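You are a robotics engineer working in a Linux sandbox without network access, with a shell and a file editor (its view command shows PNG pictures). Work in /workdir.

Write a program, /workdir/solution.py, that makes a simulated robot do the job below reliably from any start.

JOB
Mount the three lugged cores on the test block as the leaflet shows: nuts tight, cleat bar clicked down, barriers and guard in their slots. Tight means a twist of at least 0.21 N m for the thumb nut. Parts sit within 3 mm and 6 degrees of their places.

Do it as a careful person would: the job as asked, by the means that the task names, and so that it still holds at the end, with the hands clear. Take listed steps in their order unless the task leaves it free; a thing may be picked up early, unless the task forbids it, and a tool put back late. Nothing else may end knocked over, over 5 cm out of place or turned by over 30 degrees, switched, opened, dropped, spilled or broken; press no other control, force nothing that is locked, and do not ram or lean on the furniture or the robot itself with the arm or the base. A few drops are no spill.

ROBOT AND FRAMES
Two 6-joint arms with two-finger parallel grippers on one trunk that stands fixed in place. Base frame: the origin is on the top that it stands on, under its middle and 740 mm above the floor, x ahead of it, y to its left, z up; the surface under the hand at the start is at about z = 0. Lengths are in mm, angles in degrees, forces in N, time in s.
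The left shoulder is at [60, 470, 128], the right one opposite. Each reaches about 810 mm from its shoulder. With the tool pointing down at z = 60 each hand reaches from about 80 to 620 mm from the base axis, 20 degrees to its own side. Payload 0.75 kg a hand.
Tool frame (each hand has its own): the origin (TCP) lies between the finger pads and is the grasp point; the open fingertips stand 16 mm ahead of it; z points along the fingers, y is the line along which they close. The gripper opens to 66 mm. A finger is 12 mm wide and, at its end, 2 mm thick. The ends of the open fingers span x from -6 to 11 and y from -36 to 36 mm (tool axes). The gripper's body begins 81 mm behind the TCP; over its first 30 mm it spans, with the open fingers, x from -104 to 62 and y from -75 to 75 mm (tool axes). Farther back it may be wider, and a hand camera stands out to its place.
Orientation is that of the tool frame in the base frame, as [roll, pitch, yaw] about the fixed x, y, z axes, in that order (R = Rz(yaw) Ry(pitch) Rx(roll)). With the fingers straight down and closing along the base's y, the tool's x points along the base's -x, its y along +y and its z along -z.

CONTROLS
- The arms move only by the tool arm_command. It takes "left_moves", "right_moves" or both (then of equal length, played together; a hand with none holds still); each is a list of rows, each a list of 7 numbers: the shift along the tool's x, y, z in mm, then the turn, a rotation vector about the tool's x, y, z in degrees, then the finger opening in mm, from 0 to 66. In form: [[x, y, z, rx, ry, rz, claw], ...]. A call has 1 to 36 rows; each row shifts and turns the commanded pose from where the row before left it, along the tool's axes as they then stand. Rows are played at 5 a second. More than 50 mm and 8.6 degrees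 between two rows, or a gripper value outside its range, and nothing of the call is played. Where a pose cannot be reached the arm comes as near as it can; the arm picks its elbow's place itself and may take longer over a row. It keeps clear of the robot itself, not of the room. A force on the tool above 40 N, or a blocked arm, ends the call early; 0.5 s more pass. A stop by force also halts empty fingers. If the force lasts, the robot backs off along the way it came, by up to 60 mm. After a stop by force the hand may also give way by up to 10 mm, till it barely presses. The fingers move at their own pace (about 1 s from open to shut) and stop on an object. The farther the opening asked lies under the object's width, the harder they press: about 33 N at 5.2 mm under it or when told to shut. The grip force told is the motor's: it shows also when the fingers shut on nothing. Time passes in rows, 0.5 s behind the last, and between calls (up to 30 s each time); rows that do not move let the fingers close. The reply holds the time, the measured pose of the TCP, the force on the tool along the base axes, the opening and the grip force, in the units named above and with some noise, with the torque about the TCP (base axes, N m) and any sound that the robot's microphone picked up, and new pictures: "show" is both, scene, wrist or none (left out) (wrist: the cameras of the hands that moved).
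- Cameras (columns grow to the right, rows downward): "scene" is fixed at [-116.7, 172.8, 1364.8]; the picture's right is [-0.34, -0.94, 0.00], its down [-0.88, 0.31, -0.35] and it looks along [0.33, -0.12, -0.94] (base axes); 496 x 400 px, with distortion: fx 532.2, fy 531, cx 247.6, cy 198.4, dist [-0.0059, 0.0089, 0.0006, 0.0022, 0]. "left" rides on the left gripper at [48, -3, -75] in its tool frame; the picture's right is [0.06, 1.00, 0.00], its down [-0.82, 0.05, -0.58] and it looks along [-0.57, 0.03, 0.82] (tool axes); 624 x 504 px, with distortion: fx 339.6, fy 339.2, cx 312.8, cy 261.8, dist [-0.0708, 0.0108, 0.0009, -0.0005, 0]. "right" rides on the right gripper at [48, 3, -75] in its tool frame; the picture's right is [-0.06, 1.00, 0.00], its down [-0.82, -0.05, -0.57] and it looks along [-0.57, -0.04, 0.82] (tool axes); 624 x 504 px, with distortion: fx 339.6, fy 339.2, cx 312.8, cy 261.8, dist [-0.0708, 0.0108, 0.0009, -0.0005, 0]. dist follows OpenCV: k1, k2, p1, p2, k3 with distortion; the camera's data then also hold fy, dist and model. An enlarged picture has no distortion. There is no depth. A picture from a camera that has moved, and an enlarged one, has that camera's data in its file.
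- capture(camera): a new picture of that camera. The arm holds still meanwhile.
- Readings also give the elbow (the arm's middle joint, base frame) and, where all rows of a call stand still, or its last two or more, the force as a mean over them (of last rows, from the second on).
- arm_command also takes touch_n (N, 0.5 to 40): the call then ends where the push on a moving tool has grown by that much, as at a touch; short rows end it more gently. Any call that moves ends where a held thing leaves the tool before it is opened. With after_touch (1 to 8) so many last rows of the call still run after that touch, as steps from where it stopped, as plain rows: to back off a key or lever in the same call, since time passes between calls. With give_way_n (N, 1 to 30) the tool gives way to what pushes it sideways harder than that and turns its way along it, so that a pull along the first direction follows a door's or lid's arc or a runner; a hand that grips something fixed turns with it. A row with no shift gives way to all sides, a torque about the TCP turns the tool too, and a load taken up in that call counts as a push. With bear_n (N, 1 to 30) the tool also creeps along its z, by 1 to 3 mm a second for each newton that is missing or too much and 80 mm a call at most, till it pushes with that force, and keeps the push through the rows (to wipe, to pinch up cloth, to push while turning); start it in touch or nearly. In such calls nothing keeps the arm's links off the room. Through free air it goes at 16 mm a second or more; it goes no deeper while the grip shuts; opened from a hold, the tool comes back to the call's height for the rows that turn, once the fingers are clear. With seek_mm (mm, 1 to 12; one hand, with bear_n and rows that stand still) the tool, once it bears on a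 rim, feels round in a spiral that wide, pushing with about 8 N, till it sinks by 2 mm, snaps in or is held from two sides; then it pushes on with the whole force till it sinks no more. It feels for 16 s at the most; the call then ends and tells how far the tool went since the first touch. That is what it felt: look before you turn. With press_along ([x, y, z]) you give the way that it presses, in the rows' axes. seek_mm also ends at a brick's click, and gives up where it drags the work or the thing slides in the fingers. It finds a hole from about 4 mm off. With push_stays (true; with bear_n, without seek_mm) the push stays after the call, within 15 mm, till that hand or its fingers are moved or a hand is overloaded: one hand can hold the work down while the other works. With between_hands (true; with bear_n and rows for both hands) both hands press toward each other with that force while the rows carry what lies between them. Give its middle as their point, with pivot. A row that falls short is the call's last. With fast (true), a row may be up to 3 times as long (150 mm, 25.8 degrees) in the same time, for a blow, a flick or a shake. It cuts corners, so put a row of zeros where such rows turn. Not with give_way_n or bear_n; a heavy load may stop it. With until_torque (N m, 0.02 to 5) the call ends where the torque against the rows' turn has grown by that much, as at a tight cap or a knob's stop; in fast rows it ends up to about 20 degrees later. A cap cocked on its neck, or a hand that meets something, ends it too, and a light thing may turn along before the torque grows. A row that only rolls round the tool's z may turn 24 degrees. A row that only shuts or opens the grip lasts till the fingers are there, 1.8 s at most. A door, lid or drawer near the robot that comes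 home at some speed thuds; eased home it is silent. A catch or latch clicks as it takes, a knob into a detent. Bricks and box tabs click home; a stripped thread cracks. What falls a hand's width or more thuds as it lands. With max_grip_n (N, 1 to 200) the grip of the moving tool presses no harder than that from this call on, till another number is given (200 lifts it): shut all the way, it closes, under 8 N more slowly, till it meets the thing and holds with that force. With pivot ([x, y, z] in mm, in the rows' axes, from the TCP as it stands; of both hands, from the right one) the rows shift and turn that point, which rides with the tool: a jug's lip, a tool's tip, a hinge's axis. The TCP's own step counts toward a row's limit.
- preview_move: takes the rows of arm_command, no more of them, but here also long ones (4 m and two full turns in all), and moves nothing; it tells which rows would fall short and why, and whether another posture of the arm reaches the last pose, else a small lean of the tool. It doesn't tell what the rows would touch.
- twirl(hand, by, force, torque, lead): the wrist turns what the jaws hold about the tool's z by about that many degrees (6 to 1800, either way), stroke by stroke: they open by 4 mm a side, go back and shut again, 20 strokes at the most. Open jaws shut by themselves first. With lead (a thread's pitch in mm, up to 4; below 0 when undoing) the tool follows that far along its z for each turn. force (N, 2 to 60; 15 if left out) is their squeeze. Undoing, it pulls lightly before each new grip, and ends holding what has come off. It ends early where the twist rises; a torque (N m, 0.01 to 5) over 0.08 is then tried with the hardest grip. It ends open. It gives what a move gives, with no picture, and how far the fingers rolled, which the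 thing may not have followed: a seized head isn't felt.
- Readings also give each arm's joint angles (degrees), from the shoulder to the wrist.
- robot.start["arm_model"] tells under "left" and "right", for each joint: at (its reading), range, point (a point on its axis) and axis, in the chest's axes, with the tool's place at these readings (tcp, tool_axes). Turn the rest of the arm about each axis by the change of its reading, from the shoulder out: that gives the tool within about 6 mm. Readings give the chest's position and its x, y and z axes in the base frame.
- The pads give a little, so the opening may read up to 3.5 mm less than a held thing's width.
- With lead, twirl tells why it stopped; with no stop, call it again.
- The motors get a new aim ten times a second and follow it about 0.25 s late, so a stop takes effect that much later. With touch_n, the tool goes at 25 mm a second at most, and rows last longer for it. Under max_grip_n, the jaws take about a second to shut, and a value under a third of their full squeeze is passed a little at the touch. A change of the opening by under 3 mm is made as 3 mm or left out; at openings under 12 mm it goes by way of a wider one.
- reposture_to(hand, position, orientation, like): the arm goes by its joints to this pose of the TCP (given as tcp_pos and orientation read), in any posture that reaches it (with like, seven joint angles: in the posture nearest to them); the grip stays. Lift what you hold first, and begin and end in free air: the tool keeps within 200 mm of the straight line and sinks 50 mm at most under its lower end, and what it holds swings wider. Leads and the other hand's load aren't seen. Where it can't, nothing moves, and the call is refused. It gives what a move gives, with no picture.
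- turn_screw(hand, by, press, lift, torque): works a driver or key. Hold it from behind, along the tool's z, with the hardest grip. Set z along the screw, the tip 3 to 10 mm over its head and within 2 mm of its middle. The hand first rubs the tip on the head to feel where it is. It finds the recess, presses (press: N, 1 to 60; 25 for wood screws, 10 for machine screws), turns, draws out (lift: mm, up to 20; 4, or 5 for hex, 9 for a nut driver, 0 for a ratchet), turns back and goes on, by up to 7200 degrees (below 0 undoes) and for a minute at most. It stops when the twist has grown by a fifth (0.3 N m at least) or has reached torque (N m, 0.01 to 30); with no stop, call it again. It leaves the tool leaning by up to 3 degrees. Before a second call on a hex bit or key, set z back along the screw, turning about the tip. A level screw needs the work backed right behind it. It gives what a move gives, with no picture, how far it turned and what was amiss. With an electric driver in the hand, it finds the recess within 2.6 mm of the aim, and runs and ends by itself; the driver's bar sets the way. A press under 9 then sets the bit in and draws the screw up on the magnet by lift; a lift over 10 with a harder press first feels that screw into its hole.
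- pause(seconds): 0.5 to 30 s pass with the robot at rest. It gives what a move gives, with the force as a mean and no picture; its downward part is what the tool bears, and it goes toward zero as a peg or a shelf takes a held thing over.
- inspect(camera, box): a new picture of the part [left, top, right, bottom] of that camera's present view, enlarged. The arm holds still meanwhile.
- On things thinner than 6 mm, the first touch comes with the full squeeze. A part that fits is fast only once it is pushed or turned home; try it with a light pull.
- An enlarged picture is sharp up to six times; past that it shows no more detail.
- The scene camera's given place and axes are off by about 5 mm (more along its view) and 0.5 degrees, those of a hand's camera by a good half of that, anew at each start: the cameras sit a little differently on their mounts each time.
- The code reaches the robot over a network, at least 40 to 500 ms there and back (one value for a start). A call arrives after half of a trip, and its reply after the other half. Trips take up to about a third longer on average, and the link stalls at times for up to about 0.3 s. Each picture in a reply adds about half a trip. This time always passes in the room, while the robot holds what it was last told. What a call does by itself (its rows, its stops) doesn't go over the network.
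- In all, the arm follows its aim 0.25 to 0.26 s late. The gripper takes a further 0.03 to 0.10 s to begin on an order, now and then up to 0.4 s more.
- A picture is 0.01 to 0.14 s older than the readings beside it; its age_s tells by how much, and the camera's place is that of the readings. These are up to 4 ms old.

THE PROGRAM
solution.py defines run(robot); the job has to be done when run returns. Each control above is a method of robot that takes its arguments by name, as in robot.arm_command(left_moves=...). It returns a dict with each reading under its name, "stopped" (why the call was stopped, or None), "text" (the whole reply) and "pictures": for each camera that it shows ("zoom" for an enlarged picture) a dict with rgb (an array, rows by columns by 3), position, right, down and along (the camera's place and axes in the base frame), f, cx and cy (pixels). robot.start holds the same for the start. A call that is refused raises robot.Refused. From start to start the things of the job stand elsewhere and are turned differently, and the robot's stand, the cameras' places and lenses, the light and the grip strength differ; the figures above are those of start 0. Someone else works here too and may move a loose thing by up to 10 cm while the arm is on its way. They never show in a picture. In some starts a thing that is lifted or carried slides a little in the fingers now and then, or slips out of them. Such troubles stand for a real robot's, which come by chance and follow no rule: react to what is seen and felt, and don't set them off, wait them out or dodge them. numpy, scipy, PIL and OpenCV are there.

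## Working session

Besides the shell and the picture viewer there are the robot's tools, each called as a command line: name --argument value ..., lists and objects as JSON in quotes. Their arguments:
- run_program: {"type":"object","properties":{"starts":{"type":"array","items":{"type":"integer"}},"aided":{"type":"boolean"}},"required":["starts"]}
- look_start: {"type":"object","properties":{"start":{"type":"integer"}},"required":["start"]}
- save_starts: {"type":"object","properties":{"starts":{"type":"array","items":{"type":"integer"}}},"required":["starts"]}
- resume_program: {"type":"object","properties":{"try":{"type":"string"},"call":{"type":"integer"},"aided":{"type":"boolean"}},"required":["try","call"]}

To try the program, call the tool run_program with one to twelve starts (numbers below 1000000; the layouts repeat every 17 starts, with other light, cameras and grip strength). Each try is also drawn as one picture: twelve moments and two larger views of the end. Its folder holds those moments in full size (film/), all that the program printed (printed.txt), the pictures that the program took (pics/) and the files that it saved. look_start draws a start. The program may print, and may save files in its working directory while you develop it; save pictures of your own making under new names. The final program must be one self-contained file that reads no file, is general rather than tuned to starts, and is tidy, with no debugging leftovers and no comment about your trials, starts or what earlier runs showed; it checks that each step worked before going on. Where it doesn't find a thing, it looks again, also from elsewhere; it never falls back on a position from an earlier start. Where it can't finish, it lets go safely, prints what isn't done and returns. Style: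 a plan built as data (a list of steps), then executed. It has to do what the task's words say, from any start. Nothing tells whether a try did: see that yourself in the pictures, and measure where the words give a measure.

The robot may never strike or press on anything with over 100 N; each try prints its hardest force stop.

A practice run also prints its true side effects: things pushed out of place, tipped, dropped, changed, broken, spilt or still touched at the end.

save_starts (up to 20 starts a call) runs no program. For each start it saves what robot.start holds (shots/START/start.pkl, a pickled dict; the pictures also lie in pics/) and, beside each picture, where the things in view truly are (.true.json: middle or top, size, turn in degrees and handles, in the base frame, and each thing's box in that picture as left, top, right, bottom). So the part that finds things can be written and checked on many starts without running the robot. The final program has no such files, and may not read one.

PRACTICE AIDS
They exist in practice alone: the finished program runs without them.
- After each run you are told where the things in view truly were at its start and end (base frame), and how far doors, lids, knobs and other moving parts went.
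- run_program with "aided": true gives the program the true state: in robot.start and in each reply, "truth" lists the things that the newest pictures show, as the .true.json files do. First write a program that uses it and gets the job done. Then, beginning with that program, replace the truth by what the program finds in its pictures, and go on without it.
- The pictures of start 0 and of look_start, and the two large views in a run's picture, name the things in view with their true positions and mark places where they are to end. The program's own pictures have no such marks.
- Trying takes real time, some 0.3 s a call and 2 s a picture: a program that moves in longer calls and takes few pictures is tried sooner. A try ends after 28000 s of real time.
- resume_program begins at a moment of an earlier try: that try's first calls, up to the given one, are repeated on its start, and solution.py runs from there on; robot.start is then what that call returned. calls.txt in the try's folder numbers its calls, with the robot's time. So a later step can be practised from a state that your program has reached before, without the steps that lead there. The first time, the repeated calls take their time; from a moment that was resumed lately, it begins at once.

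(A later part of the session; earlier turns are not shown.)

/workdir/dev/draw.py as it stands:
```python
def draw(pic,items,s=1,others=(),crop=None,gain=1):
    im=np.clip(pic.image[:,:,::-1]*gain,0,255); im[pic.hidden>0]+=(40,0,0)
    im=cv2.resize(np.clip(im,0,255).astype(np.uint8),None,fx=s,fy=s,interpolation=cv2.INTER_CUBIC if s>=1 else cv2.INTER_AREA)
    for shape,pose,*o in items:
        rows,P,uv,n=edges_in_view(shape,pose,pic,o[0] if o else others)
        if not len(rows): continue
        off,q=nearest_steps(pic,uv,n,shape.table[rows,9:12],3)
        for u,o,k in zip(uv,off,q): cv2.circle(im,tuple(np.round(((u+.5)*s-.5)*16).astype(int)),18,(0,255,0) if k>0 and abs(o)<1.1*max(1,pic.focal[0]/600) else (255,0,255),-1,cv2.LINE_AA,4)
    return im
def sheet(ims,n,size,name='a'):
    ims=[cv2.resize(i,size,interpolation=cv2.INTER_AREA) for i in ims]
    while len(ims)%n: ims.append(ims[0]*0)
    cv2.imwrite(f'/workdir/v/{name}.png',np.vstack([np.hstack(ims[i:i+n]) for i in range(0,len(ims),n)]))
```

run_program --starts '[1,8]'

```text
start 1: the program crashed; ended at 478 s after 217 calls; force stops 0; side effects: none; picture: runs/022_start1/film.png
truly, at the start (base frame, mm): lugged core middle [102.0, 179.0, 9.0], turned -82.0 degrees; lugged core middle [292.0, 276.0, 9.0], turned -86.0 degrees; lugged core middle [121.0, 293.0, 9.0], turned -63.0 degrees; phase barrier middle [278.0, -183.0, 42.0], turned -88.0 degrees; phase barrier middle [279.0, -243.0, 42.0], turned -88.0 degrees; terminal guard middle [423.0, 463.0, 47.0], turned 59.0 degrees; thumb nut middle [467.0, 117.0, 9.0], turned -100.0 degrees; thumb nut middle [427.0, -89.0, 9.0], turned 95.0 degrees; thumb nut middle [201.0, -169.0, 9.0], turned 95.0 degrees; cleat bar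 middle [461.0, -264.0, 12.0], turned 173.0 degrees; slotted plywood holder middle [278.0, -213.0, 13.0], turned -88.0 degrees; leaflet middle [620.0, 109.0, 133.0], turned -89.0 degrees
truly, at the end (base frame, mm): lugged core middle [257.0, 50.0, 41.0], turned -90.0 degrees; lugged core middle [257.0, -25.0, 41.0], turned -90.0 degrees; lugged core middle [256.0, 125.0, 41.0], turned -90.0 degrees; phase barrier middle [278.0, -183.0, 42.0], turned -88.0 degrees; phase barrier middle [279.0, -243.0, 42.0], turned -88.0 degrees; terminal guard middle [423.0, 463.0, 47.0], turned 59.0 degrees; thumb nut middle [320.0, 125.0, 52.0], turned 52.0 degrees; thumb nut middle [427.0, -89.0, 9.0], turned 95.0 degrees; thumb nut middle [201.0, -169.0, 9.0], turned 95.0 degrees; cleat bar middle [461.0, -264.0, 12.0], turned 173.0 degrees; leaflet middle [620.0, 109.0, 133.0], turned -89.0 degrees; slotted plywood holder middle [278.0, -213.0, 13.0], turned -88.0 degrees
Traceback (most recent call last):
  File "<string>", line 119, in run
  File "/workdir/src/k_job.py", line 100, in run
    carry_out(bench, left[0])
    ~~~~~~~~~^^^^^^^^^^^^^^^^
  File "<string>", line 96, in f
  File "/workdir/src/k_job.py", line 89, in carry_out
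    return mount(bench, step)
  File "<string>", line 96, in f
  File "/workdir/src/k_job.py", line 61, in mount
    tightening.run()
    ~~~~~~~~~~~~~~^^
  File "<string>", line 49, in f
  File "/workdir/src/j_tighten.py", line 49, in run
    free = self.swing(self.sweep, -self.sweep, 0, until_torque=0.14)
  File "<string>", line 49, in f
  File "/workdir/src/j_tighten.py", line 37, in swing
    return hand.follow(path, regrip, **options)
           ~~~~~~~~~~~^^^^^^^^^^^^^^^^^^^^^^^^^
TypeError: follow() takes 2 positional arguments but 3 were given

start 8: the program crashed; ended at 455 s after 204 calls; force stops 0; side effects: none; picture: runs/022_start8/film.png
truly, at the start (base frame, mm): lugged core middle [370.0, 201.0, 9.0], turned -75.0 degrees; lugged core middle [332.0, 270.0, 9.0], turned -95.0 degrees; lugged core middle [207.0, 412.0, 9.0], turned 133.0 degrees; phase barrier middle [286.0, -214.0, 42.0], turned -110.0 degrees; phase barrier middle [266.0, -270.0, 42.0], turned -110.0 degrees; terminal guard middle [495.0, 391.0, 47.0], turned 74.0 degrees; thumb nut middle [204.0, -11.0, 9.0], turned 15.0 degrees; thumb nut middle [162.0, -244.0, 9.0], turned -93.0 degrees; thumb nut middle [172.0, -149.0, 9.0], turned 83.0 degrees; cleat bar middle [481.0, -97.0, 12.0], turned 71.0 degrees; slotted plywood holder middle [276.0, -242.0, 13.0], turned -110.0 degrees; leaflet middle [665.0, -6.0, 133.0], turned -89.0 degrees
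truly, at the end (base frame, mm): lugged core middle [307.0, 0.0, 41.0], turned -90.0 degrees; lugged core middle [308.0, -75.0, 41.0], turned -90.0 degrees; lugged core middle [307.0, 75.0, 41.0], turned -90.0 degrees; phase barrier middle [286.0, -214.0, 42.0], turned -110.0 degrees; phase barrier middle [266.0, -270.0, 42.0], turned -110.0 degrees; terminal guard middle [495.0, 391.0, 47.0], turned 74.0 degrees; thumb nut middle [370.0, 75.0, 52.0], turned -35.0 degrees; thumb nut middle [162.0, -244.0, 9.0], turned -93.0 degrees; thumb nut middle [172.0, -149.0, 9.0], turned 83.0 degrees; cleat bar middle [481.0, -97.0, 12.0], turned 71.0 degrees; leaflet middle [665.0, -6.0, 133.0], turned -89.0 degrees; slotted plywood holder middle [276.0, -242.0, 13.0], turned -110.0 degrees
Traceback (most recent call last):
  File "<string>", line 119, in run
  File "/workdir/src/k_job.py", line 100, in run
    carry_out(bench, left[0])
    ~~~~~~~~~^^^^^^^^^^^^^^^^
  File "<string>", line 96, in f
  File "/workdir/src/k_job.py", line 89, in carry_out
    return mount(bench, step)
  File "<string>", line 96, in f
  File "/workdir/src/k_job.py", line 61, in mount
    tightening.run()
    ~~~~~~~~~~~~~~^^
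  File "<string>", line 49, in f
  File "/workdir/src/j_tighten.py", line 49, in run
    free = self.swing(self.sweep, -self.sweep, 0, until_torque=0.14)
  File "<string>", line 49, in f
  File "/workdir/src/j_tighten.py", line 37, in swing
    return hand.follow(path, regrip, **options)
           ~~~~~~~~~~~^^^^^^^^^^^^^^^^^^^^^^^^^
TypeError: follow() takes 2 positional arguments but 3 were given
```

```bash
cd /workdir; wc -l src/*.py dev/harness.py; cat dev/harness.py
```

```text
  156 src/a_geometry.py
  317 src/b_vision.py
  163 src/c_shapes.py
  195 src/d_hand.py
   99 src/e_parts.py
  118 src/f_ways.py
   38 src/g_calibration.py
  246 src/h_bench.py
   85 src/i_routes.py
  127 src/j_handling.py
   89 src/j_tighten.py
  105 src/k_job.py
  122 dev/harness.py
 1860 total
"""dev harness: logs, overlays, checkpoints"""
import glob,pickle,json,time,sys,os,traceback
for _f in sorted(glob.glob('/workdir/src/*.py')): exec(compile(open(_f).read(),_f,'exec'))
np.set_printoptions(precision=2,suppress=True,linewidth=170)
exec(open('/workdir/dev/draw.py').read())
LOG=open('log.txt','w',buffering=1)
class Rec:
    def __init__(s,robot): s._r=robot; s.start=robot.start; s.Refused=robot.Refused; s.n=0; s.t=0; s.truth=robot.start.get('truth'); s.npic=0
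    def __getattr__(s,k):
        if k.startswith('__'): raise AttributeError(k)
        def f(**kw):
            r=getattr(s._r,k)(**kw); s.n+=1; s.t=r.get('time_s',s.t); s.truth=r.get('truth') or s.truth
            if k!='capture': CALLS.append((s.n,k,kw,{a:b for a,b in r.items() if a not in('pictures','truth')}))
            if k!='capture':
                side='left' if 'left_moves' in kw or kw.get('hand')=='left' else 'right'
                odd=[l for l in r['text'].split('\n') if not any(l.startswith(a) for a in ('time_s','left_','right_','chest')) and 'joints allow' not in l]
                opt={a:b for a,b in kw.items() if not a.endswith('_moves') and a!='show'}
                if VERBOSE or odd and odd!=[''] or r.get('stopped'): log(f'  {k}',side,opt or '',len(kw.get(side+'_moves',[])),'STOP '+str(r['stopped']) if r.get('stopped') else '',' | '.join(odd)[:400],'F',r.get(side+'_ft_force'),'T',r.get(side+'_torque'),'w',r.get(side+'_grip_width'))
            return r
        return f
VERBOSE=False; CALLS=[]
REC=None
def log(*a): print(f'[{REC.n} {REC.t:.0f}]',*a,file=LOG)
def P(T): 
    return 'None' if T is None else '(%.1f %.1f %.1f | %.1f t%.1f)'%(*T[:3,3],yaw_of(T),tilt_of(T))
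def TW(t): return '('+' '.join('%.1f'%x for x in t)+')'
def name_of(shape):
    for k in KINDS:
        if k.shape is shape: return k.name
    return 'block' if shape is BLOCK else 'fingers'
FITS=[]; LASTFIT=[None]
_fit_shape=fit_shape
def fit_shape(shape,pictures,guess,prior,reaches=(8,5,3,2),others=(),start=None):
    f=_fit_shape(shape,pictures,guess,prior,reaches,others,start)
    pic=pictures[-1]; LASTFIT[0]=f
    if not hasattr(pic,'n'): pic.n=REC.n
    FITS.append((pic.n,name_of(shape),guess,f.pose,f.seen,f.met,[(name_of(s) if s is not LEAFLET else None,p) for s,p in others]))
    return f
_picture=Hand.picture
def picture(self,data):
    p=_picture(self,data); p.n=REC.n; os.makedirs('p',exist_ok=True)
    pickle.dump(dict(jpg=cv2.imencode('.png',np.asarray(data['rgb'],np.uint8))[1],data={k:v for k,v in data.items() if k!='rgb'},pose=p.pose,hidden=cv2.imencode('.png',p.hidden)[1],table=p.table,tool=self.tool,side=self.side,width=self.width,truth=REC.truth),open(f'p/{p.n}.pkl','wb'))
    return p
Hand.picture=picture
def wrap_log(cls,name,after=None,before=None):
    old=getattr(cls,name)
    def f(*a,**k):
        if before: before(*a,**k)
        try: r=old(*a,**k)
        except Trouble as e:
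            if not getattr(e,'logged',0): log('TROUBLE in',name,':',e); e.logged=1
            raise
        if after: after(r,*a,**k)
        return r
    setattr(cls,name,f)
def start(robot):
    global REC
    REC=Rec(robot); return REC
def finish(): pickle.dump(FITS,open('fits.pkl','wb'))
wrap_log(Calibration,'add',lambda r,c,h,p,f,of_block=True: log('cal',h.side,f.met,f.seen,TW(between(c.block,f.pose)) if of_block else TW(to_twist(f.pose))))
wrap_log(Bench,'calibrate',lambda r,b,g: log('calibrated',r,P(b.block),'from',P(g),*[TW(h.offsets) for h in b.hands]))
wrap_log(Bench,'spot',lambda r,b,part,p,g,radius=30: log('spot',part.kind.name,P(g),'->',P(r),[(f[5],f[4]) for f in FITS if f[0]==p.n and f[1]==part.kind.name]))
def _sv(p,b):
    p.n=REC.n; pickle.dump((p.image.astype(np.uint8),{k:v for k,v in p.__dict__.items() if k!='image'},b.block,b.leaflet,REC.truth),open(f'p/s{p.n}.pkl','wb'))
wrap_log(Bench,'overview',_sv)
wrap_log(Bench,'move')
wrap_log(Carry,'pick_up',before=lambda c: log('PICK',c.kind.name,c.hand.side,'grasp',TW(to_twist(c.grasp.pose)),'cost %.1f %.1f'%(c.leg.pick.cost,c.leg.drop.cost),'open',c.leg.pick.opening,c.leg.drop.opening,P(c.leg.pick.place),'->',P(c.place),'' if c.leg.last else 'RELAY'))
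wrap_log(Carry,'sight_part',lambda r,c,place,reaches: log(' part',TW(between(place,FITS[-1][3])),FITS[-1][5],FITS[-1][4]))
wrap_log(Carry,'sight_hold',lambda r,c,p,*a: log(' hold',TW(to_twist(c.hand.held[1]@c.grasp.pose)),'px %.1f'%LASTFIT[0].pixels_from(FITS[-1][2]),FITS[-1][5],FITS[-1][4],'w',c.hand.width))
wrap_log(Carry,'sight_both',lambda r,c: log('   block',TW(between(c.bench.block,FITS[-1][3])) if c.is_fitting else '',FITS[-1][5],FITS[-1][4],'part off',TW(between(c.place,c.pose))))
wrap_log(Hand,'settle',lambda r,h,pose,point=NONE,**k: log(' settled',TW(apply(h.tool,point)-apply(pose,point)),TW(between(pose,h.tool)[3:])))
wrap_log(Hand,'lower_to',lambda r,h,z,**k: log(' lowered %.1f'%(h.tool[2,3]-z),r,'F',h.reply[h.side+'_ft_force']))
def save_state(b,name):
    hs=b.hands; rb=b.robot
    st=dict(hands=[{k:v for k,v in h.__dict__.items() if k not in('robot','held','reply')} for h in hs],held=[h.held and (b.parts.index(h.held[0]),h.held[1]) for h in hs],bench={k:v for k,v in b.__dict__.items() if k not in('robot','hands','parts')},parts=[{k:v for k,v in p.__dict__.items() if k not in('kind','failed_holds')} for p in b.parts],n=REC.n)
    pickle.dump(st,open(f'state_{name}.pkl','wb')); log('STATE',name)
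def load_state(robot,path):
    st=pickle.load(open(glob.glob('/workdir/runs/'+path)[0],'rb')); b=Bench.__new__(Bench); b.__dict__.update(st['bench']); b.robot=robot; b.hands=[]
    b.parts=[Part(k) for k in KINDS for _ in range(k.count)]
    for p,d in zip(b.parts,st['parts']): p.__dict__.update(d); p.failed_holds=[]
    for d,held in zip(st['hands'],st['held']):
        h=Hand.__new__(Hand); h.__dict__.update(d); h.robot=robot; h.held=held and (b.parts[held[0]],held[1]); b.hands.append(h)
    REC.n=st['n']; return b
MOVES=[]
_follow=Hand.follow
def follow(self,path,**o):
    q0,s0=self.joints,self.drag; r=_follow(self,path,**o)
    if len(path): MOVES.append((REC.n,self.side,q0,s0,np.array(path),self.joints,self.drag,r,sys._getframe(1).f_code.co_name,sys._getframe(2).f_code.co_name,self.reply[self.side+'_ft_force']))
    return r
Hand.follow=follow
def finish(): pickle.dump(FITS,open('fits.pkl','wb')); pickle.dump(MOVES,open('moves.pkl','wb')); pickle.dump(({a:b for a,b in REC.start.items() if a not in('pictures','truth')},CALLS),open('calls.pkl','wb'))
def wrap_fn(name,after=None,before=None):
    old=globals()[name]
    def f(*a,**k):
        if before: before(*a,**k)
        try: r=old(*a,**k)
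        except Trouble as e:
            if not getattr(e,'logged',0): log('TROUBLE in',name,':',e); e.logged=1
            raise
        if after: after(r,*a,**k)
        return r
    globals()[name]=f
wrap_fn('mount',before=lambda b,step: log('STEP',step.name))
wrap_fn('carry_out',before=lambda b,step: save_state(b,str([s is step for s in PLAN].index(True))))
wrap_fn('check',lambda r,b,h,part,ob: log(' CHECK',part.kind.name,TW(between(b.block@ob,part.kind.nearest_turn(part.pose,b.block@ob))),FITS[-1][5],FITS[-1][4]))
wrap_log(Tightening,'run',before=lambda t: log('TIGHTEN',t.hand.side,TW(to_twist(t.grasp.pose)),t.middle,t.sweep,'h %.1f'%t.height))
TWISTS=[]
wrap_log(Tightening,'swing',lambda r,t,a,b,o,**k: TWISTS.append('%.2f'%t.hand.twist) if o==0 else None)
wrap_log(Tightening,'draw_tight',lambda r,t: (log(' tight',r,'h %.1f fr %.2f'%(t.height,np.median(t.frictions)),*TWISTS),TWISTS.clear()),before=lambda t: TWISTS.append('|'))
wrap_log(Hand,'press',lambda r,h,n: log(' pressed',P(h.tool),h.reply[h.side+'_ft_force']))
_run=run
def run(robot,state=None):
    global PLAN
    robot=start(robot)
    try:
        if state:
            b=load_state(robot,state)
            for step in PLAN[int(state.split('_')[-1][:-4]):]: carry_out(b,step)
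        else: _run(robot)
    except Trouble as e: log('END',e)
    except Exception: log(traceback.format_exc()); raise
    finally: log('FINISHED'); finish()
```

```bash
cd /workdir; cat src/a_geometry.py src/b_vision.py
```

```text
"""Mounts three lugged cores on the test block, as the leaflet shows.

The block is found from above and then serves as the target on which both arms and their cameras
are calibrated. Parts are found by colour and located by fitting edge models to the pictures.
PLAN lists the leaflet's steps; each is fetched, fitted and checked before the next one begins.
Lengths are in mm, angles in degrees, and poses are 4 x 4 matrices.
"""
import itertools
from dataclasses import dataclass, field
from functools import cached_property

import cv2
import numpy as np
from scipy.optimize import least_squares
from scipy.spatial.transform import Rotation

# ------------------------------------------------------------------------------------- geometry

X, Y, Z = np.eye(3)
NONE = np.zeros(3)


def unit(v):
    v = np.asarray(v, float)
    return v / np.maximum(np.linalg.norm(v, axis=-1, keepdims=True), 1e-9)


def grid(*axes):
    """All combinations of the values along each axis, as rows."""
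    return np.stack(np.meshgrid(*axes, indexing="ij"), -1).reshape(-1, len(axes)).astype(float)


def corners_of(boxes):
    return np.array([grid(*np.transpose(box)) for box in boxes])


def shift(x=0.0, y=0.0, z=0.0):
    pose = np.eye(4)
    pose[:3, 3] = x, y, z
    return pose


def turn(axis, degrees):
    """Rotation about the x, y or z axis (0, 1, 2)."""
    i, j = (axis + 1) % 3, (axis + 2) % 3
    c, s = np.cos(np.radians(degrees)), np.sin(np.radians(degrees))
    pose = np.eye(4)
    pose[i, i], pose[i, j], pose[j, i], pose[j, j] = c, -s, s, c
    return pose


def level(x, y, z, yaw):
    return shift(x, y, z) @ turn(2, yaw)


def inverse(pose):
    out = np.eye(4)
    out[:3, :3] = pose[:3, :3].T
    out[:3, 3] = -pose[:3, :3].T @ pose[:3, 3]
    return out


def apply(pose, points):
    return np.asarray(points, float) @ pose[:3, :3].T + pose[:3, 3]


def to_pose(twist):
    """Pose from a shift and a rotation vector."""
    pose = shift(*twist[:3])
    pose[:3, :3] = cv2.Rodrigues(np.radians(np.asarray(twist[3:], float)))[0]
    return pose


def to_twist(pose):
    return np.r_[pose[:3, 3], Rotation.from_matrix(pose[:3, :3]).as_rotvec(degrees=True)]


def between(a, b):
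    """Shift and turn from pose a to pose b, along a's axes."""
    return to_twist(inverse(a) @ b)


def gap(a, b):
    """Distance and angle between two poses."""
    twist = between(a, b)
    return np.linalg.norm(twist[:3]), np.linalg.norm(twist[3:])


def yaw_of(pose):
    return np.degrees(np.arctan2(pose[1, 0] - pose[0, 1], pose[0, 0] + pose[1, 1]))


def tilt_of(pose):
    return np.degrees(np.arccos(np.clip(pose[2, 2], -1, 1)))


def wrap(degrees, period=360.0):
    return (degrees + period / 2) % period - period / 2


def sureness(mm, degrees):
    """Information matrix of a pose that is known to within so many mm and degrees."""
    return np.diag(1 / np.r_[np.broadcast_to(mm, 3), np.broadcast_to(degrees, 3)] ** 2)


# ----------------------------------------------------------------------------------- kinematics

UPPER_ARM = np.array([59.55, 0.0, 300.0])
FOREARM = 300.0
HAND_LENGTH = 199.8
JOINT_RANGE = np.array([[-76.3, -70, 22, -120, 8, -172], [63, 67, 165, 120, 123, 172]])


def arm_frames(shoulder, joints):
    """Frames at the shoulder (two), elbow, wrist (two) and TCP; joint i turns frame i."""
    waist = shift(*shoulder) @ turn(2, joints[0])
    upper = waist @ turn(1, joints[1])
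    elbow = upper @ shift(*UPPER_ARM) @ turn(1, joints[2])
    roll = elbow @ shift(z=FOREARM) @ turn(2, joints[3])
    wrist = roll @ turn(1, joints[4])
    return waist, upper, elbow, roll, wrist, wrist @ turn(2, joints[5]) @ shift(z=HAND_LENGTH)


def arm_jacobian(frames, point):
    """Shift of a point of the tool, and the tool's turn, for one degree of each joint."""
    axes = np.array([frame[:3, k] for frame, k in zip(frames, (2, 1, 1, 2, 1, 2))])
    levers = point - np.array([frame[:3, 3] for frame in frames])
    return np.c_[np.cross(axes, levers) * np.pi / 180, axes].T


def arm_loads(joints):
    """The torque, in N m, that the arm's own weight puts on each joint."""
    frames, loads = arm_frames(NONE, joints), np.zeros(6)
    for link, kg, middle in ((1, 0.8, UPPER_ARM / 2), (2, 0.65, FOREARM / 2 * Z), (4, 1.0, 82 * Z)):
        rise = arm_jacobian(frames, apply(frames[link], middle))[2, :link + 1] * 0.18 / np.pi
        loads[:link + 1] -= 9.8 * kg * rise
    return loads


def arm_joints(shoulder, pose):
    """Joint angles, elbow up, that bring the TCP to the pose; None if it is too far away."""
    wrist = pose[:3, 3] - HAND_LENGTH * pose[:3, 2] - shoulder
    upper, bend = np.linalg.norm(UPPER_ARM), np.arctan2(UPPER_ARM[0], UPPER_ARM[2])
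    cosine = (wrist @ wrist - upper ** 2 - FOREARM ** 2) / (2 * upper * FOREARM)
    if abs(cosine) > 1:
        return None
    elbow = np.arccos(cosine)
    lean = (np.arctan2(np.hypot(*wrist[:2]), wrist[2])
            - np.arctan2(FOREARM * np.sin(elbow), upper + FOREARM * cosine))
    arm = np.degrees([np.arctan2(wrist[1], wrist[0]), lean - bend, elbow + bend])
    rest = (turn(2, arm[0]) @ turn(1, arm[1] + arm[2])).T @ pose
    return np.r_[arm, np.degrees([np.arctan2(rest[1, 2], rest[0, 2]),
                                  np.arccos(np.clip(rest[2, 2], -1, 1)),
                                  np.arctan2(rest[2, 1], -rest[2, 0])])]


# ------------------------------------------------------------------------------------- pictures

def ramp(values, zero, one):
    return np.clip((values - zero) / (one - zero), 0, 1)


class Picture:
    """A picture with its lens and the camera's pose in the base frame."""

    def __init__(self, data, table=None):
        self.table = table
        self.image = np.asarray(data["rgb"], np.float32)
        self.height, self.width = self.image.shape[:2]
        self.focal = np.array([data["f"], data.get("fy", data["f"])], float)
        self.centre = np.array([data["cx"], data["cy"]], float)
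        self.distortion = np.asarray(data.get("dist", np.zeros(5)), float)
        left, _, right = np.linalg.svd(np.array([data["right"], data["down"], data["along"]]).T)
        self.pose = shift(*data["position"])
        self.pose[:3, :3] = left @ right
        self.hidden = np.zeros((self.height, self.width), np.uint8)

    def project(self, points):
        """Pixels of points given in the camera's frame."""
        depth = np.maximum(points[..., 2], 1.0)
        x, y = np.clip(points[..., 0] / depth, -1.6, 1.6), np.clip(points[..., 1] / depth, -1.6, 1.6)
        k1, k2, p1, p2, k3 = self.distortion
        r2 = x * x + y * y
        scale = 1 + r2 * (k1 + r2 * (k2 + r2 * k3))
        bent = np.stack([x * scale + 2 * p1 * x * y + p2 * (r2 + 2 * x * x),
                         y * scale + p1 * (r2 + 2 * y * y) + 2 * p2 * x * y], -1)
        return bent * self.focal + self.centre

    def pixels(self, points):
        """Pixels of points given in the base frame."""
        return self.project(apply(inverse(self.pose), points))

    def shows(self, pixels, margin=3):
        u, v = np.round(pixels[..., 0]).astype(int), np.round(pixels[..., 1]).astype(int)
        inside = (u >= margin) & (u < self.width - margin) & (v >= margin) & (v < self.height - margin)
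        return inside & (self.hidden[v.clip(0, self.height - 1), u.clip(0, self.width - 1)] == 0)

    def colours(self, pixels):
        grid = pixels.astype(np.float32)
        return cv2.remap(self.image, grid[..., 0], grid[..., 1], cv2.INTER_LINEAR,
                         borderMode=cv2.BORDER_REPLICATE)

    def hide(self, bodies):
        """Marks convex bodies, given by their corners in the base frame, as hiding the view."""
        for corners in apply(inverse(self.pose), bodies):
            if corners[:, 2].min() > 10:
                hull = cv2.convexHull(np.round(self.project(corners)).astype(np.int32))
                cv2.fillConvexPoly(self.hidden, hull, 1)

    def table_colour(self):
        """The commonest of the bright colours where the table is in view."""
        pixels = self.pixels(grid(np.arange(60, 480, 6), np.arange(-450, 450, 6), [0]))
        colours = self.colours(pixels[self.shows(pixels)][None])[0]
        return np.median(colours[colours[:, 1] > 0.65 * np.percentile(colours[:, 1], 90)], axis=0)

    @cached_property
    def paints(self):
        """For each paint, how much each pixel looks like it, judged against the table's colour."""
        r, g, b = np.log(cv2.GaussianBlur(self.image, (0, 0), 0.6) / self.table + 0.04).transpose(2, 0, 1)
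        red, blue, light = r - g, b - g, (r + g + b) / 3
        green = ramp(red, -0.08, -0.22) * ramp(blue, 0.25, 0.1)
        wood = ramp(red, 0.03, 0.09) * ramp(red, 0.36, 0.26) * ramp(blue, -0.45, -0.3) * ramp(light, -0.05, -0.15)
        return {"red": ramp(red, 0.3, 0.6) * ramp(r, -0.7, -0.45),
                "yellow": ramp(0.4 * light - blue, 0.07, 0.2) * ramp(red, 0.55, 0.4) * ramp(red, -0.25, -0.1),
                "blue": ramp(blue, 0.25, 0.45) * ramp(red, -0.08, -0.22),
                "green": green, "wood": wood, "wood or green": np.minimum(wood + green, 1),
                "dark": ramp(light, -0.22, -0.42),
                "black": ramp(light, -0.3, -0.55) * ramp(abs(red + 0.05), 0.3, 0.17) * ramp(blue, -0.2, -0.05),
                "white": ramp(blue, 0.025, 0.075) * ramp(light, -0.45, -0.25) * ramp(abs(red), 0.3, 0.2)}


# ---------------------------------------------------------------------------------- edge models

BRIGHT, DARK, EITHER = np.ones(3), -np.ones(3), NONE


class Shape:
    """Points along the visible edges of a rigid thing, and boxes that fill it, in its own frame.

    Each point has a tangent, an outward direction, the colour step expected from outside to
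    inside, and the normals of the two faces that meet there. An outline point counts where just
    one of these faces is seen, any other point where both are. A point with a radius stands for
    the outline of a tube round it.
    """

    def __init__(self, skin=0.0):
        self.skin = skin
        self.table = np.zeros((0, 20))
        self.boxes = np.zeros((0, 2, 3))
        self.spots = []

    def add(self, points, tangent, out, step, faces, outline=False, radius=0.0):
        columns = [np.broadcast_to(v, points.shape) for v in (points, tangent, out, unit(step), *faces)]
        extra = np.broadcast_to([float(outline), radius], (len(points), 2))
        self.table = np.vstack([self.table, np.hstack(columns + [extra])])

    def line(self, a, b, count, out, step, faces=(Z, Z), outline=False, radius=0.0):
        a, b = np.array(a, float), np.array(b, float)
        points = a + (b - a) * np.linspace(0, 1, count + 2)[1:-1, None]
        self.add(points, unit(b - a), out, step, faces, outline, radius)

    def rectangle(self, centre, half, counts, step, outline=False):
        for along, across in ((0, 1), (1, 0)):
            for sign in (-1, 1):
                out, reach = sign * np.eye(3)[across], half[along] * np.eye(3)[along]
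                middle = np.array(centre) + half[across] * out
                self.line(middle - reach, middle + reach, counts[along], out, step,
                          (Z, out if outline else Z), outline)

    def ring(self, centre, radius, count, step, axis=Z, outline=False, rim=False):
        """A circle on a face; as an outline or a rim it is the edge of a cylinder's end."""
        first = unit(np.cross(axis, (0.3, 0.5, 0.8)))
        angles = np.linspace(0, 2 * np.pi, count, endpoint=False)[:, None]
        radial = np.cos(angles) * first + np.sin(angles) * np.cross(axis, first)
        out = radial + axis if outline else radial
        self.add(np.array(centre) + radius * radial, np.cross(axis, radial), out, step,
                 (axis, radial if outline or rim else axis), outline)

    def tube(self, a, b, radius, count, step):
        self.line(a, b, count, NONE, step, (NONE, NONE), radius=radius)
        self.line(b, a, count, NONE, step, (NONE, NONE), radius=radius)

    def slab(self, low, high, counts, step, chamfer=0.0):
        """The outline of a box with chamfered edges, with so many points along x, y and z."""
        middle, half, axes = np.add(low, high) / 2, np.subtract(high, low) / 2, np.eye(3)
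        for along, first, second in itertools.permutations(range(3)):
            for a, b in itertools.product((-1, 1), repeat=2):
                face, other = a * axes[first], b * axes[second]
                centre = middle + half[first] * face + (half[second] - chamfer) * other
                reach = (half[along] - chamfer) * axes[along]
                self.line(centre - reach, centre + reach, counts[along], face + other, step,
                          (face, unit(face + other)), True)
        self.fill(np.add(low, chamfer), np.subtract(high, chamfer))

    def fill(self, low, high):
        self.boxes = np.concatenate([self.boxes, [[low, high]]])

    @property
    def bulk(self):
        """Boxes that take in the whole thing."""
        return self.boxes + [[-self.skin], [self.skin]]

    def paint(self, paint, weight, xs, ys, z):
        """Spots that show a paint, or with a weight below zero, that don't."""
        points = grid(xs, ys, [z])
        self.spots += [(paint, weight / len(points), point) for point in points]

    def edges(self, eye):
        """Edge points, their outward directions and which of them face an eye."""
        points, tangent, out, _, first, second = np.split(self.table[:, :18], 6, axis=1)
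        outline, radius = self.table[:, 18] > 0, self.table[:, 19:]
        ray = points - eye
        across = ray - tangent * np.sum(ray * tangent, 1, keepdims=True)
        sine = np.minimum(radius / np.linalg.norm(across, axis=1, keepdims=True), 0.9)
        side = unit(np.cross(tangent, ray)) * np.sqrt(1 - sine ** 2) - unit(across) * sine
        a, b = -np.sum(unit(ray) * first, 1), -np.sum(unit(ray) * second, 1)
        facing = np.where(outline, a * b < 0, np.minimum(a, b) > 0.12) | (radius[:, 0] > 0)
        return points + radius * side, np.where(radius > 0, side, out), facing

    def covers(self, eye, points, grow):
        """Which points lie behind this thing, as seen from an eye."""
        ray = eye - points
        length = np.linalg.norm(ray, axis=1)
        ray = unit(ray) + 1e-9
        a = (self.boxes[:, None, 0] - grow - points) / ray
        b = (self.boxes[:, None, 1] + grow - points) / ray
        enter, leave = np.minimum(a, b).max(2), np.maximum(a, b).min(2)
        return ((leave > np.maximum(enter, 1.5)) & (enter < length)).any(0)


@dataclass
class Fit:
    """A pose fitted to pictures: how many edge points were in view, and how many were met."""
    pose: np.ndarray
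    seen: int = 0
    met: int = 0
    information: np.ndarray = None

    @property
    def share(self):
        return self.met / max(self.seen, 1)

    def pixels_from(self, pose):
        """About how many pixels the edges lie from where another pose has them."""
        twist = between(pose, self.pose)
        return 0.8 * np.sqrt(twist @ self.information @ twist / max(self.met, 1))


def seen_from(information, frame):
    """The information about a thing's pose, from what is known along the axes of a frame on it."""
    axes, to_frame = frame[:3, :3].T, np.zeros((6, 6))
    to_frame[:3, :3] = to_frame[3:, 3:] = axes
    to_frame[:3, 3:] = axes @ np.cross(np.eye(3), frame[:3, 3]).T * np.pi / 180
    return to_frame.T @ information @ to_frame


def edges_in_view(shape, pose, picture, others=()):
    """Rows, points, pixels and pixel normals of the shape's edge points that a picture shows."""
    to_camera = inverse(picture.pose) @ pose
    eye = inverse(to_camera)[:3, 3]
    points, out, facing = shape.edges(eye)
    rows = np.flatnonzero(facing)
    seen = apply(to_camera, points[rows])
    rows = rows[(seen[:, 2] > 15) & picture.shows(picture.project(seen))]
    rows = rows[~shape.covers(eye, points[rows], -0.3)]
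    for other, place in others:
        there = inverse(place)
        rows = rows[~other.covers(apply(there, picture.pose[:3, 3]), apply(there @ pose, points[rows]), 1.0)]
    points = points[rows]
    pixels, ahead, outside = (picture.project(apply(to_camera, points + 0.1 * d))
                              for d in (NONE, shape.table[rows, 3:6], out[rows]))
    normals = unit(ahead - pixels)[:, ::-1] * (1, -1)
    normals *= np.where(np.sum(normals * (outside - pixels), 1) < 0, -1, 1)[:, None]
    return rows, points, pixels, normals


def nearest_steps(picture, pixels, normals, steps, reach):
    """Offset along each normal to the likeliest colour step of the expected kind, and its strength."""
    offsets = np.arange(-reach - 1.5, reach + 1.6, 0.5)
    line = pixels[:, None] + offsets[:, None] * normals[:, None]
    aside = (normals[:, ::-1] * (1, -1))[:, None]
    profile = sum(picture.colours(line + k * aside) for k in (-1, 0, 1)) / 3
    change, offsets = profile[:, :-4] - profile[:, 4:], offsets[2:-2]
    height = np.where(steps.any(1)[:, None], np.sum(change * steps[:, None], 2), np.linalg.norm(change, axis=2))
    strength = height / (np.linalg.norm(profile[:, :-4] + profile[:, 4:], axis=2) / 2 + 60)
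    peak = np.zeros(height.shape, bool)
    peak[:, 1:-1] = (height[:, 1:-1] >= height[:, :-2]) & (height[:, 1:-1] > height[:, 2:])
    merit = np.sqrt(np.where(peak & (strength > 0.04), strength, 0)) * np.exp(-0.5 * (offsets / reach) ** 2)
    i, j = np.arange(len(pixels)), merit.argmax(1).clip(1, len(offsets) - 2)
    before, top, after = height[i, j - 1], height[i, j], height[i, j + 1]
    fine = np.clip(0.5 * (before - after) / np.minimum(before - 2 * top + after, -1e-6), -1, 1)
    return offsets[j] + 0.5 * fine, np.where(merit[i, j] > 0, strength[i, j], 0)


def edge_jacobian(picture, to_camera, points, normals):
    """Pixels along the normals for each mm and degree that the thing moves along its own axes."""
    seen = apply(to_camera, points)
    pixels = picture.project(seen)
    slope = np.stack([np.sum((picture.project(seen + 0.01 * axis) - pixels) * normals, 1) / 0.01
                      for axis in to_camera[:3, :3].T], 1)
    return pixels, np.c_[slope, np.cross(points, slope) * np.pi / 180]


def fit_shape(shape, pictures, guess, prior, reaches=(8, 5, 3, 2), others=(), start=None):
    """Moves a shape from a guess, which is as sure as the prior, onto the edges in the pictures."""
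    pose = guess if start is None else start
    for reach in reaches:
        matches = []
        for picture in pictures:
            rows, points, pixels, normals = edges_in_view(shape, pose, picture, others)
            if len(rows):
                offsets, strength = nearest_steps(picture, pixels, normals, shape.table[rows, 9:12], reach)
                matches.append((picture, points, pixels + offsets[:, None] * normals, normals, strength))
        if not matches:
            return Fit(pose)
        strength = np.concatenate([match[4] for match in matches])
        for limit in np.geomspace(1.5 * reach, max(reach / 2.5, 1.1), 3):
            errors, slopes = [], []
            for picture, points, targets, normals, _ in matches:
                pixels, slope = edge_jacobian(picture, inverse(picture.pose) @ pose, points, normals)
                errors.append(np.sum((targets - pixels) * normals, 1))
                slopes.append(slope)
            errors, slopes = np.concatenate(errors), np.concatenate(slopes)
            weights = (np.minimum(strength / 0.12, 1) * np.maximum(1 - (errors / limit) ** 2, 0) ** 2
                       / max(0.8, limit / 2.5) ** 2)
            information = slopes.T @ (slopes * weights[:, None])
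            pull = slopes.T @ (weights * errors) - prior @ between(guess, pose)
            pose = pose @ to_pose(np.linalg.solve(information + prior, pull))
    return Fit(pose, len(errors), int(np.sum((strength > 0) & (abs(errors) < 1.1))), information)



# --------------------------------------------------------------------------------- colour search

def paint_scores(shape, picture, low, high, step, yaws, z):
    """Scores of a level shape at each yaw and place of a grid, and how much of it is in view."""
    border = int(max(np.hypot(*point[:2]) for _, _, point in shape.spots) / step) + 2
    counts = np.round(np.subtract(high, low) / step).astype(int) + 1
    xs, ys = (low[k] + step * np.arange(-border, counts[k] + border) for k in (0, 1))
    layers = {}
    for paint, height in {(paint, point[2]) for paint, _, point in shape.spots}:
        pixels = picture.pixels(grid(xs, ys, [z + height])).reshape(len(xs), len(ys), 2).astype(np.float32)
        shown = picture.shows(pixels).astype(np.float32)
        layers[paint, height] = np.stack([cv2.remap(picture.paints[paint].astype(np.float32), pixels, None,
                                                    cv2.INTER_LINEAR) * shown, shown])
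    sums = np.zeros((len(yaws), 2, *counts), np.float32)
    for total, yaw in zip(sums, yaws):
        places = apply(turn(2, yaw), [point for _, _, point in shape.spots])[:, :2]
        for (paint, weight, point), (i, j) in zip(shape.spots, np.round(places / step).astype(int) + border):
            layer = layers[paint, point[2]][:, i:i + counts[0], j:j + counts[1]]
            total += np.float32([weight, max(weight, 0)])[:, None, None] * layer
    return sums[:, 0], sums[:, 1]


def find_shape(shape, picture, low, high, step, yaws, z=0.0, count=1):
    """The likeliest level poses of a shape between two corners, each with its score, best first."""
    def rate(*area):
        score, shown = paint_scores(shape, picture, *area, z)
        return score / (0.3 + 0.7 * np.maximum(shown, 0.3))

    scores, found = rate(low, high, step, yaws), []
    for _ in range(count):
        k, i, j = np.unravel_index(scores.argmax(), scores.shape)
        corner, fine_yaws = np.add(low, (step * (i - 1), step * (j - 1))), yaws[k] + np.arange(-4, 5)
        fine = rate(corner, corner + 2 * step, step / 3, fine_yaws)
        fine = cv2.blur(fine.transpose(1, 2, 0), (3, 3)).transpose(2, 0, 1) - 1e-4 * abs(np.arange(-4, 5))[:, None, None]
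        m, a, b = np.unravel_index(fine.argmax(), fine.shape)
        found.append((float(fine.max()), level(*corner + np.multiply((a, b), step / 3), z, fine_yaws[m])))
        near = int(26 / step)
        scores[:, max(i - near, 0):i + near + 1, max(j - near, 0):j + near + 1] = -1
    return sorted(found, key=lambda item: -item[0])
```

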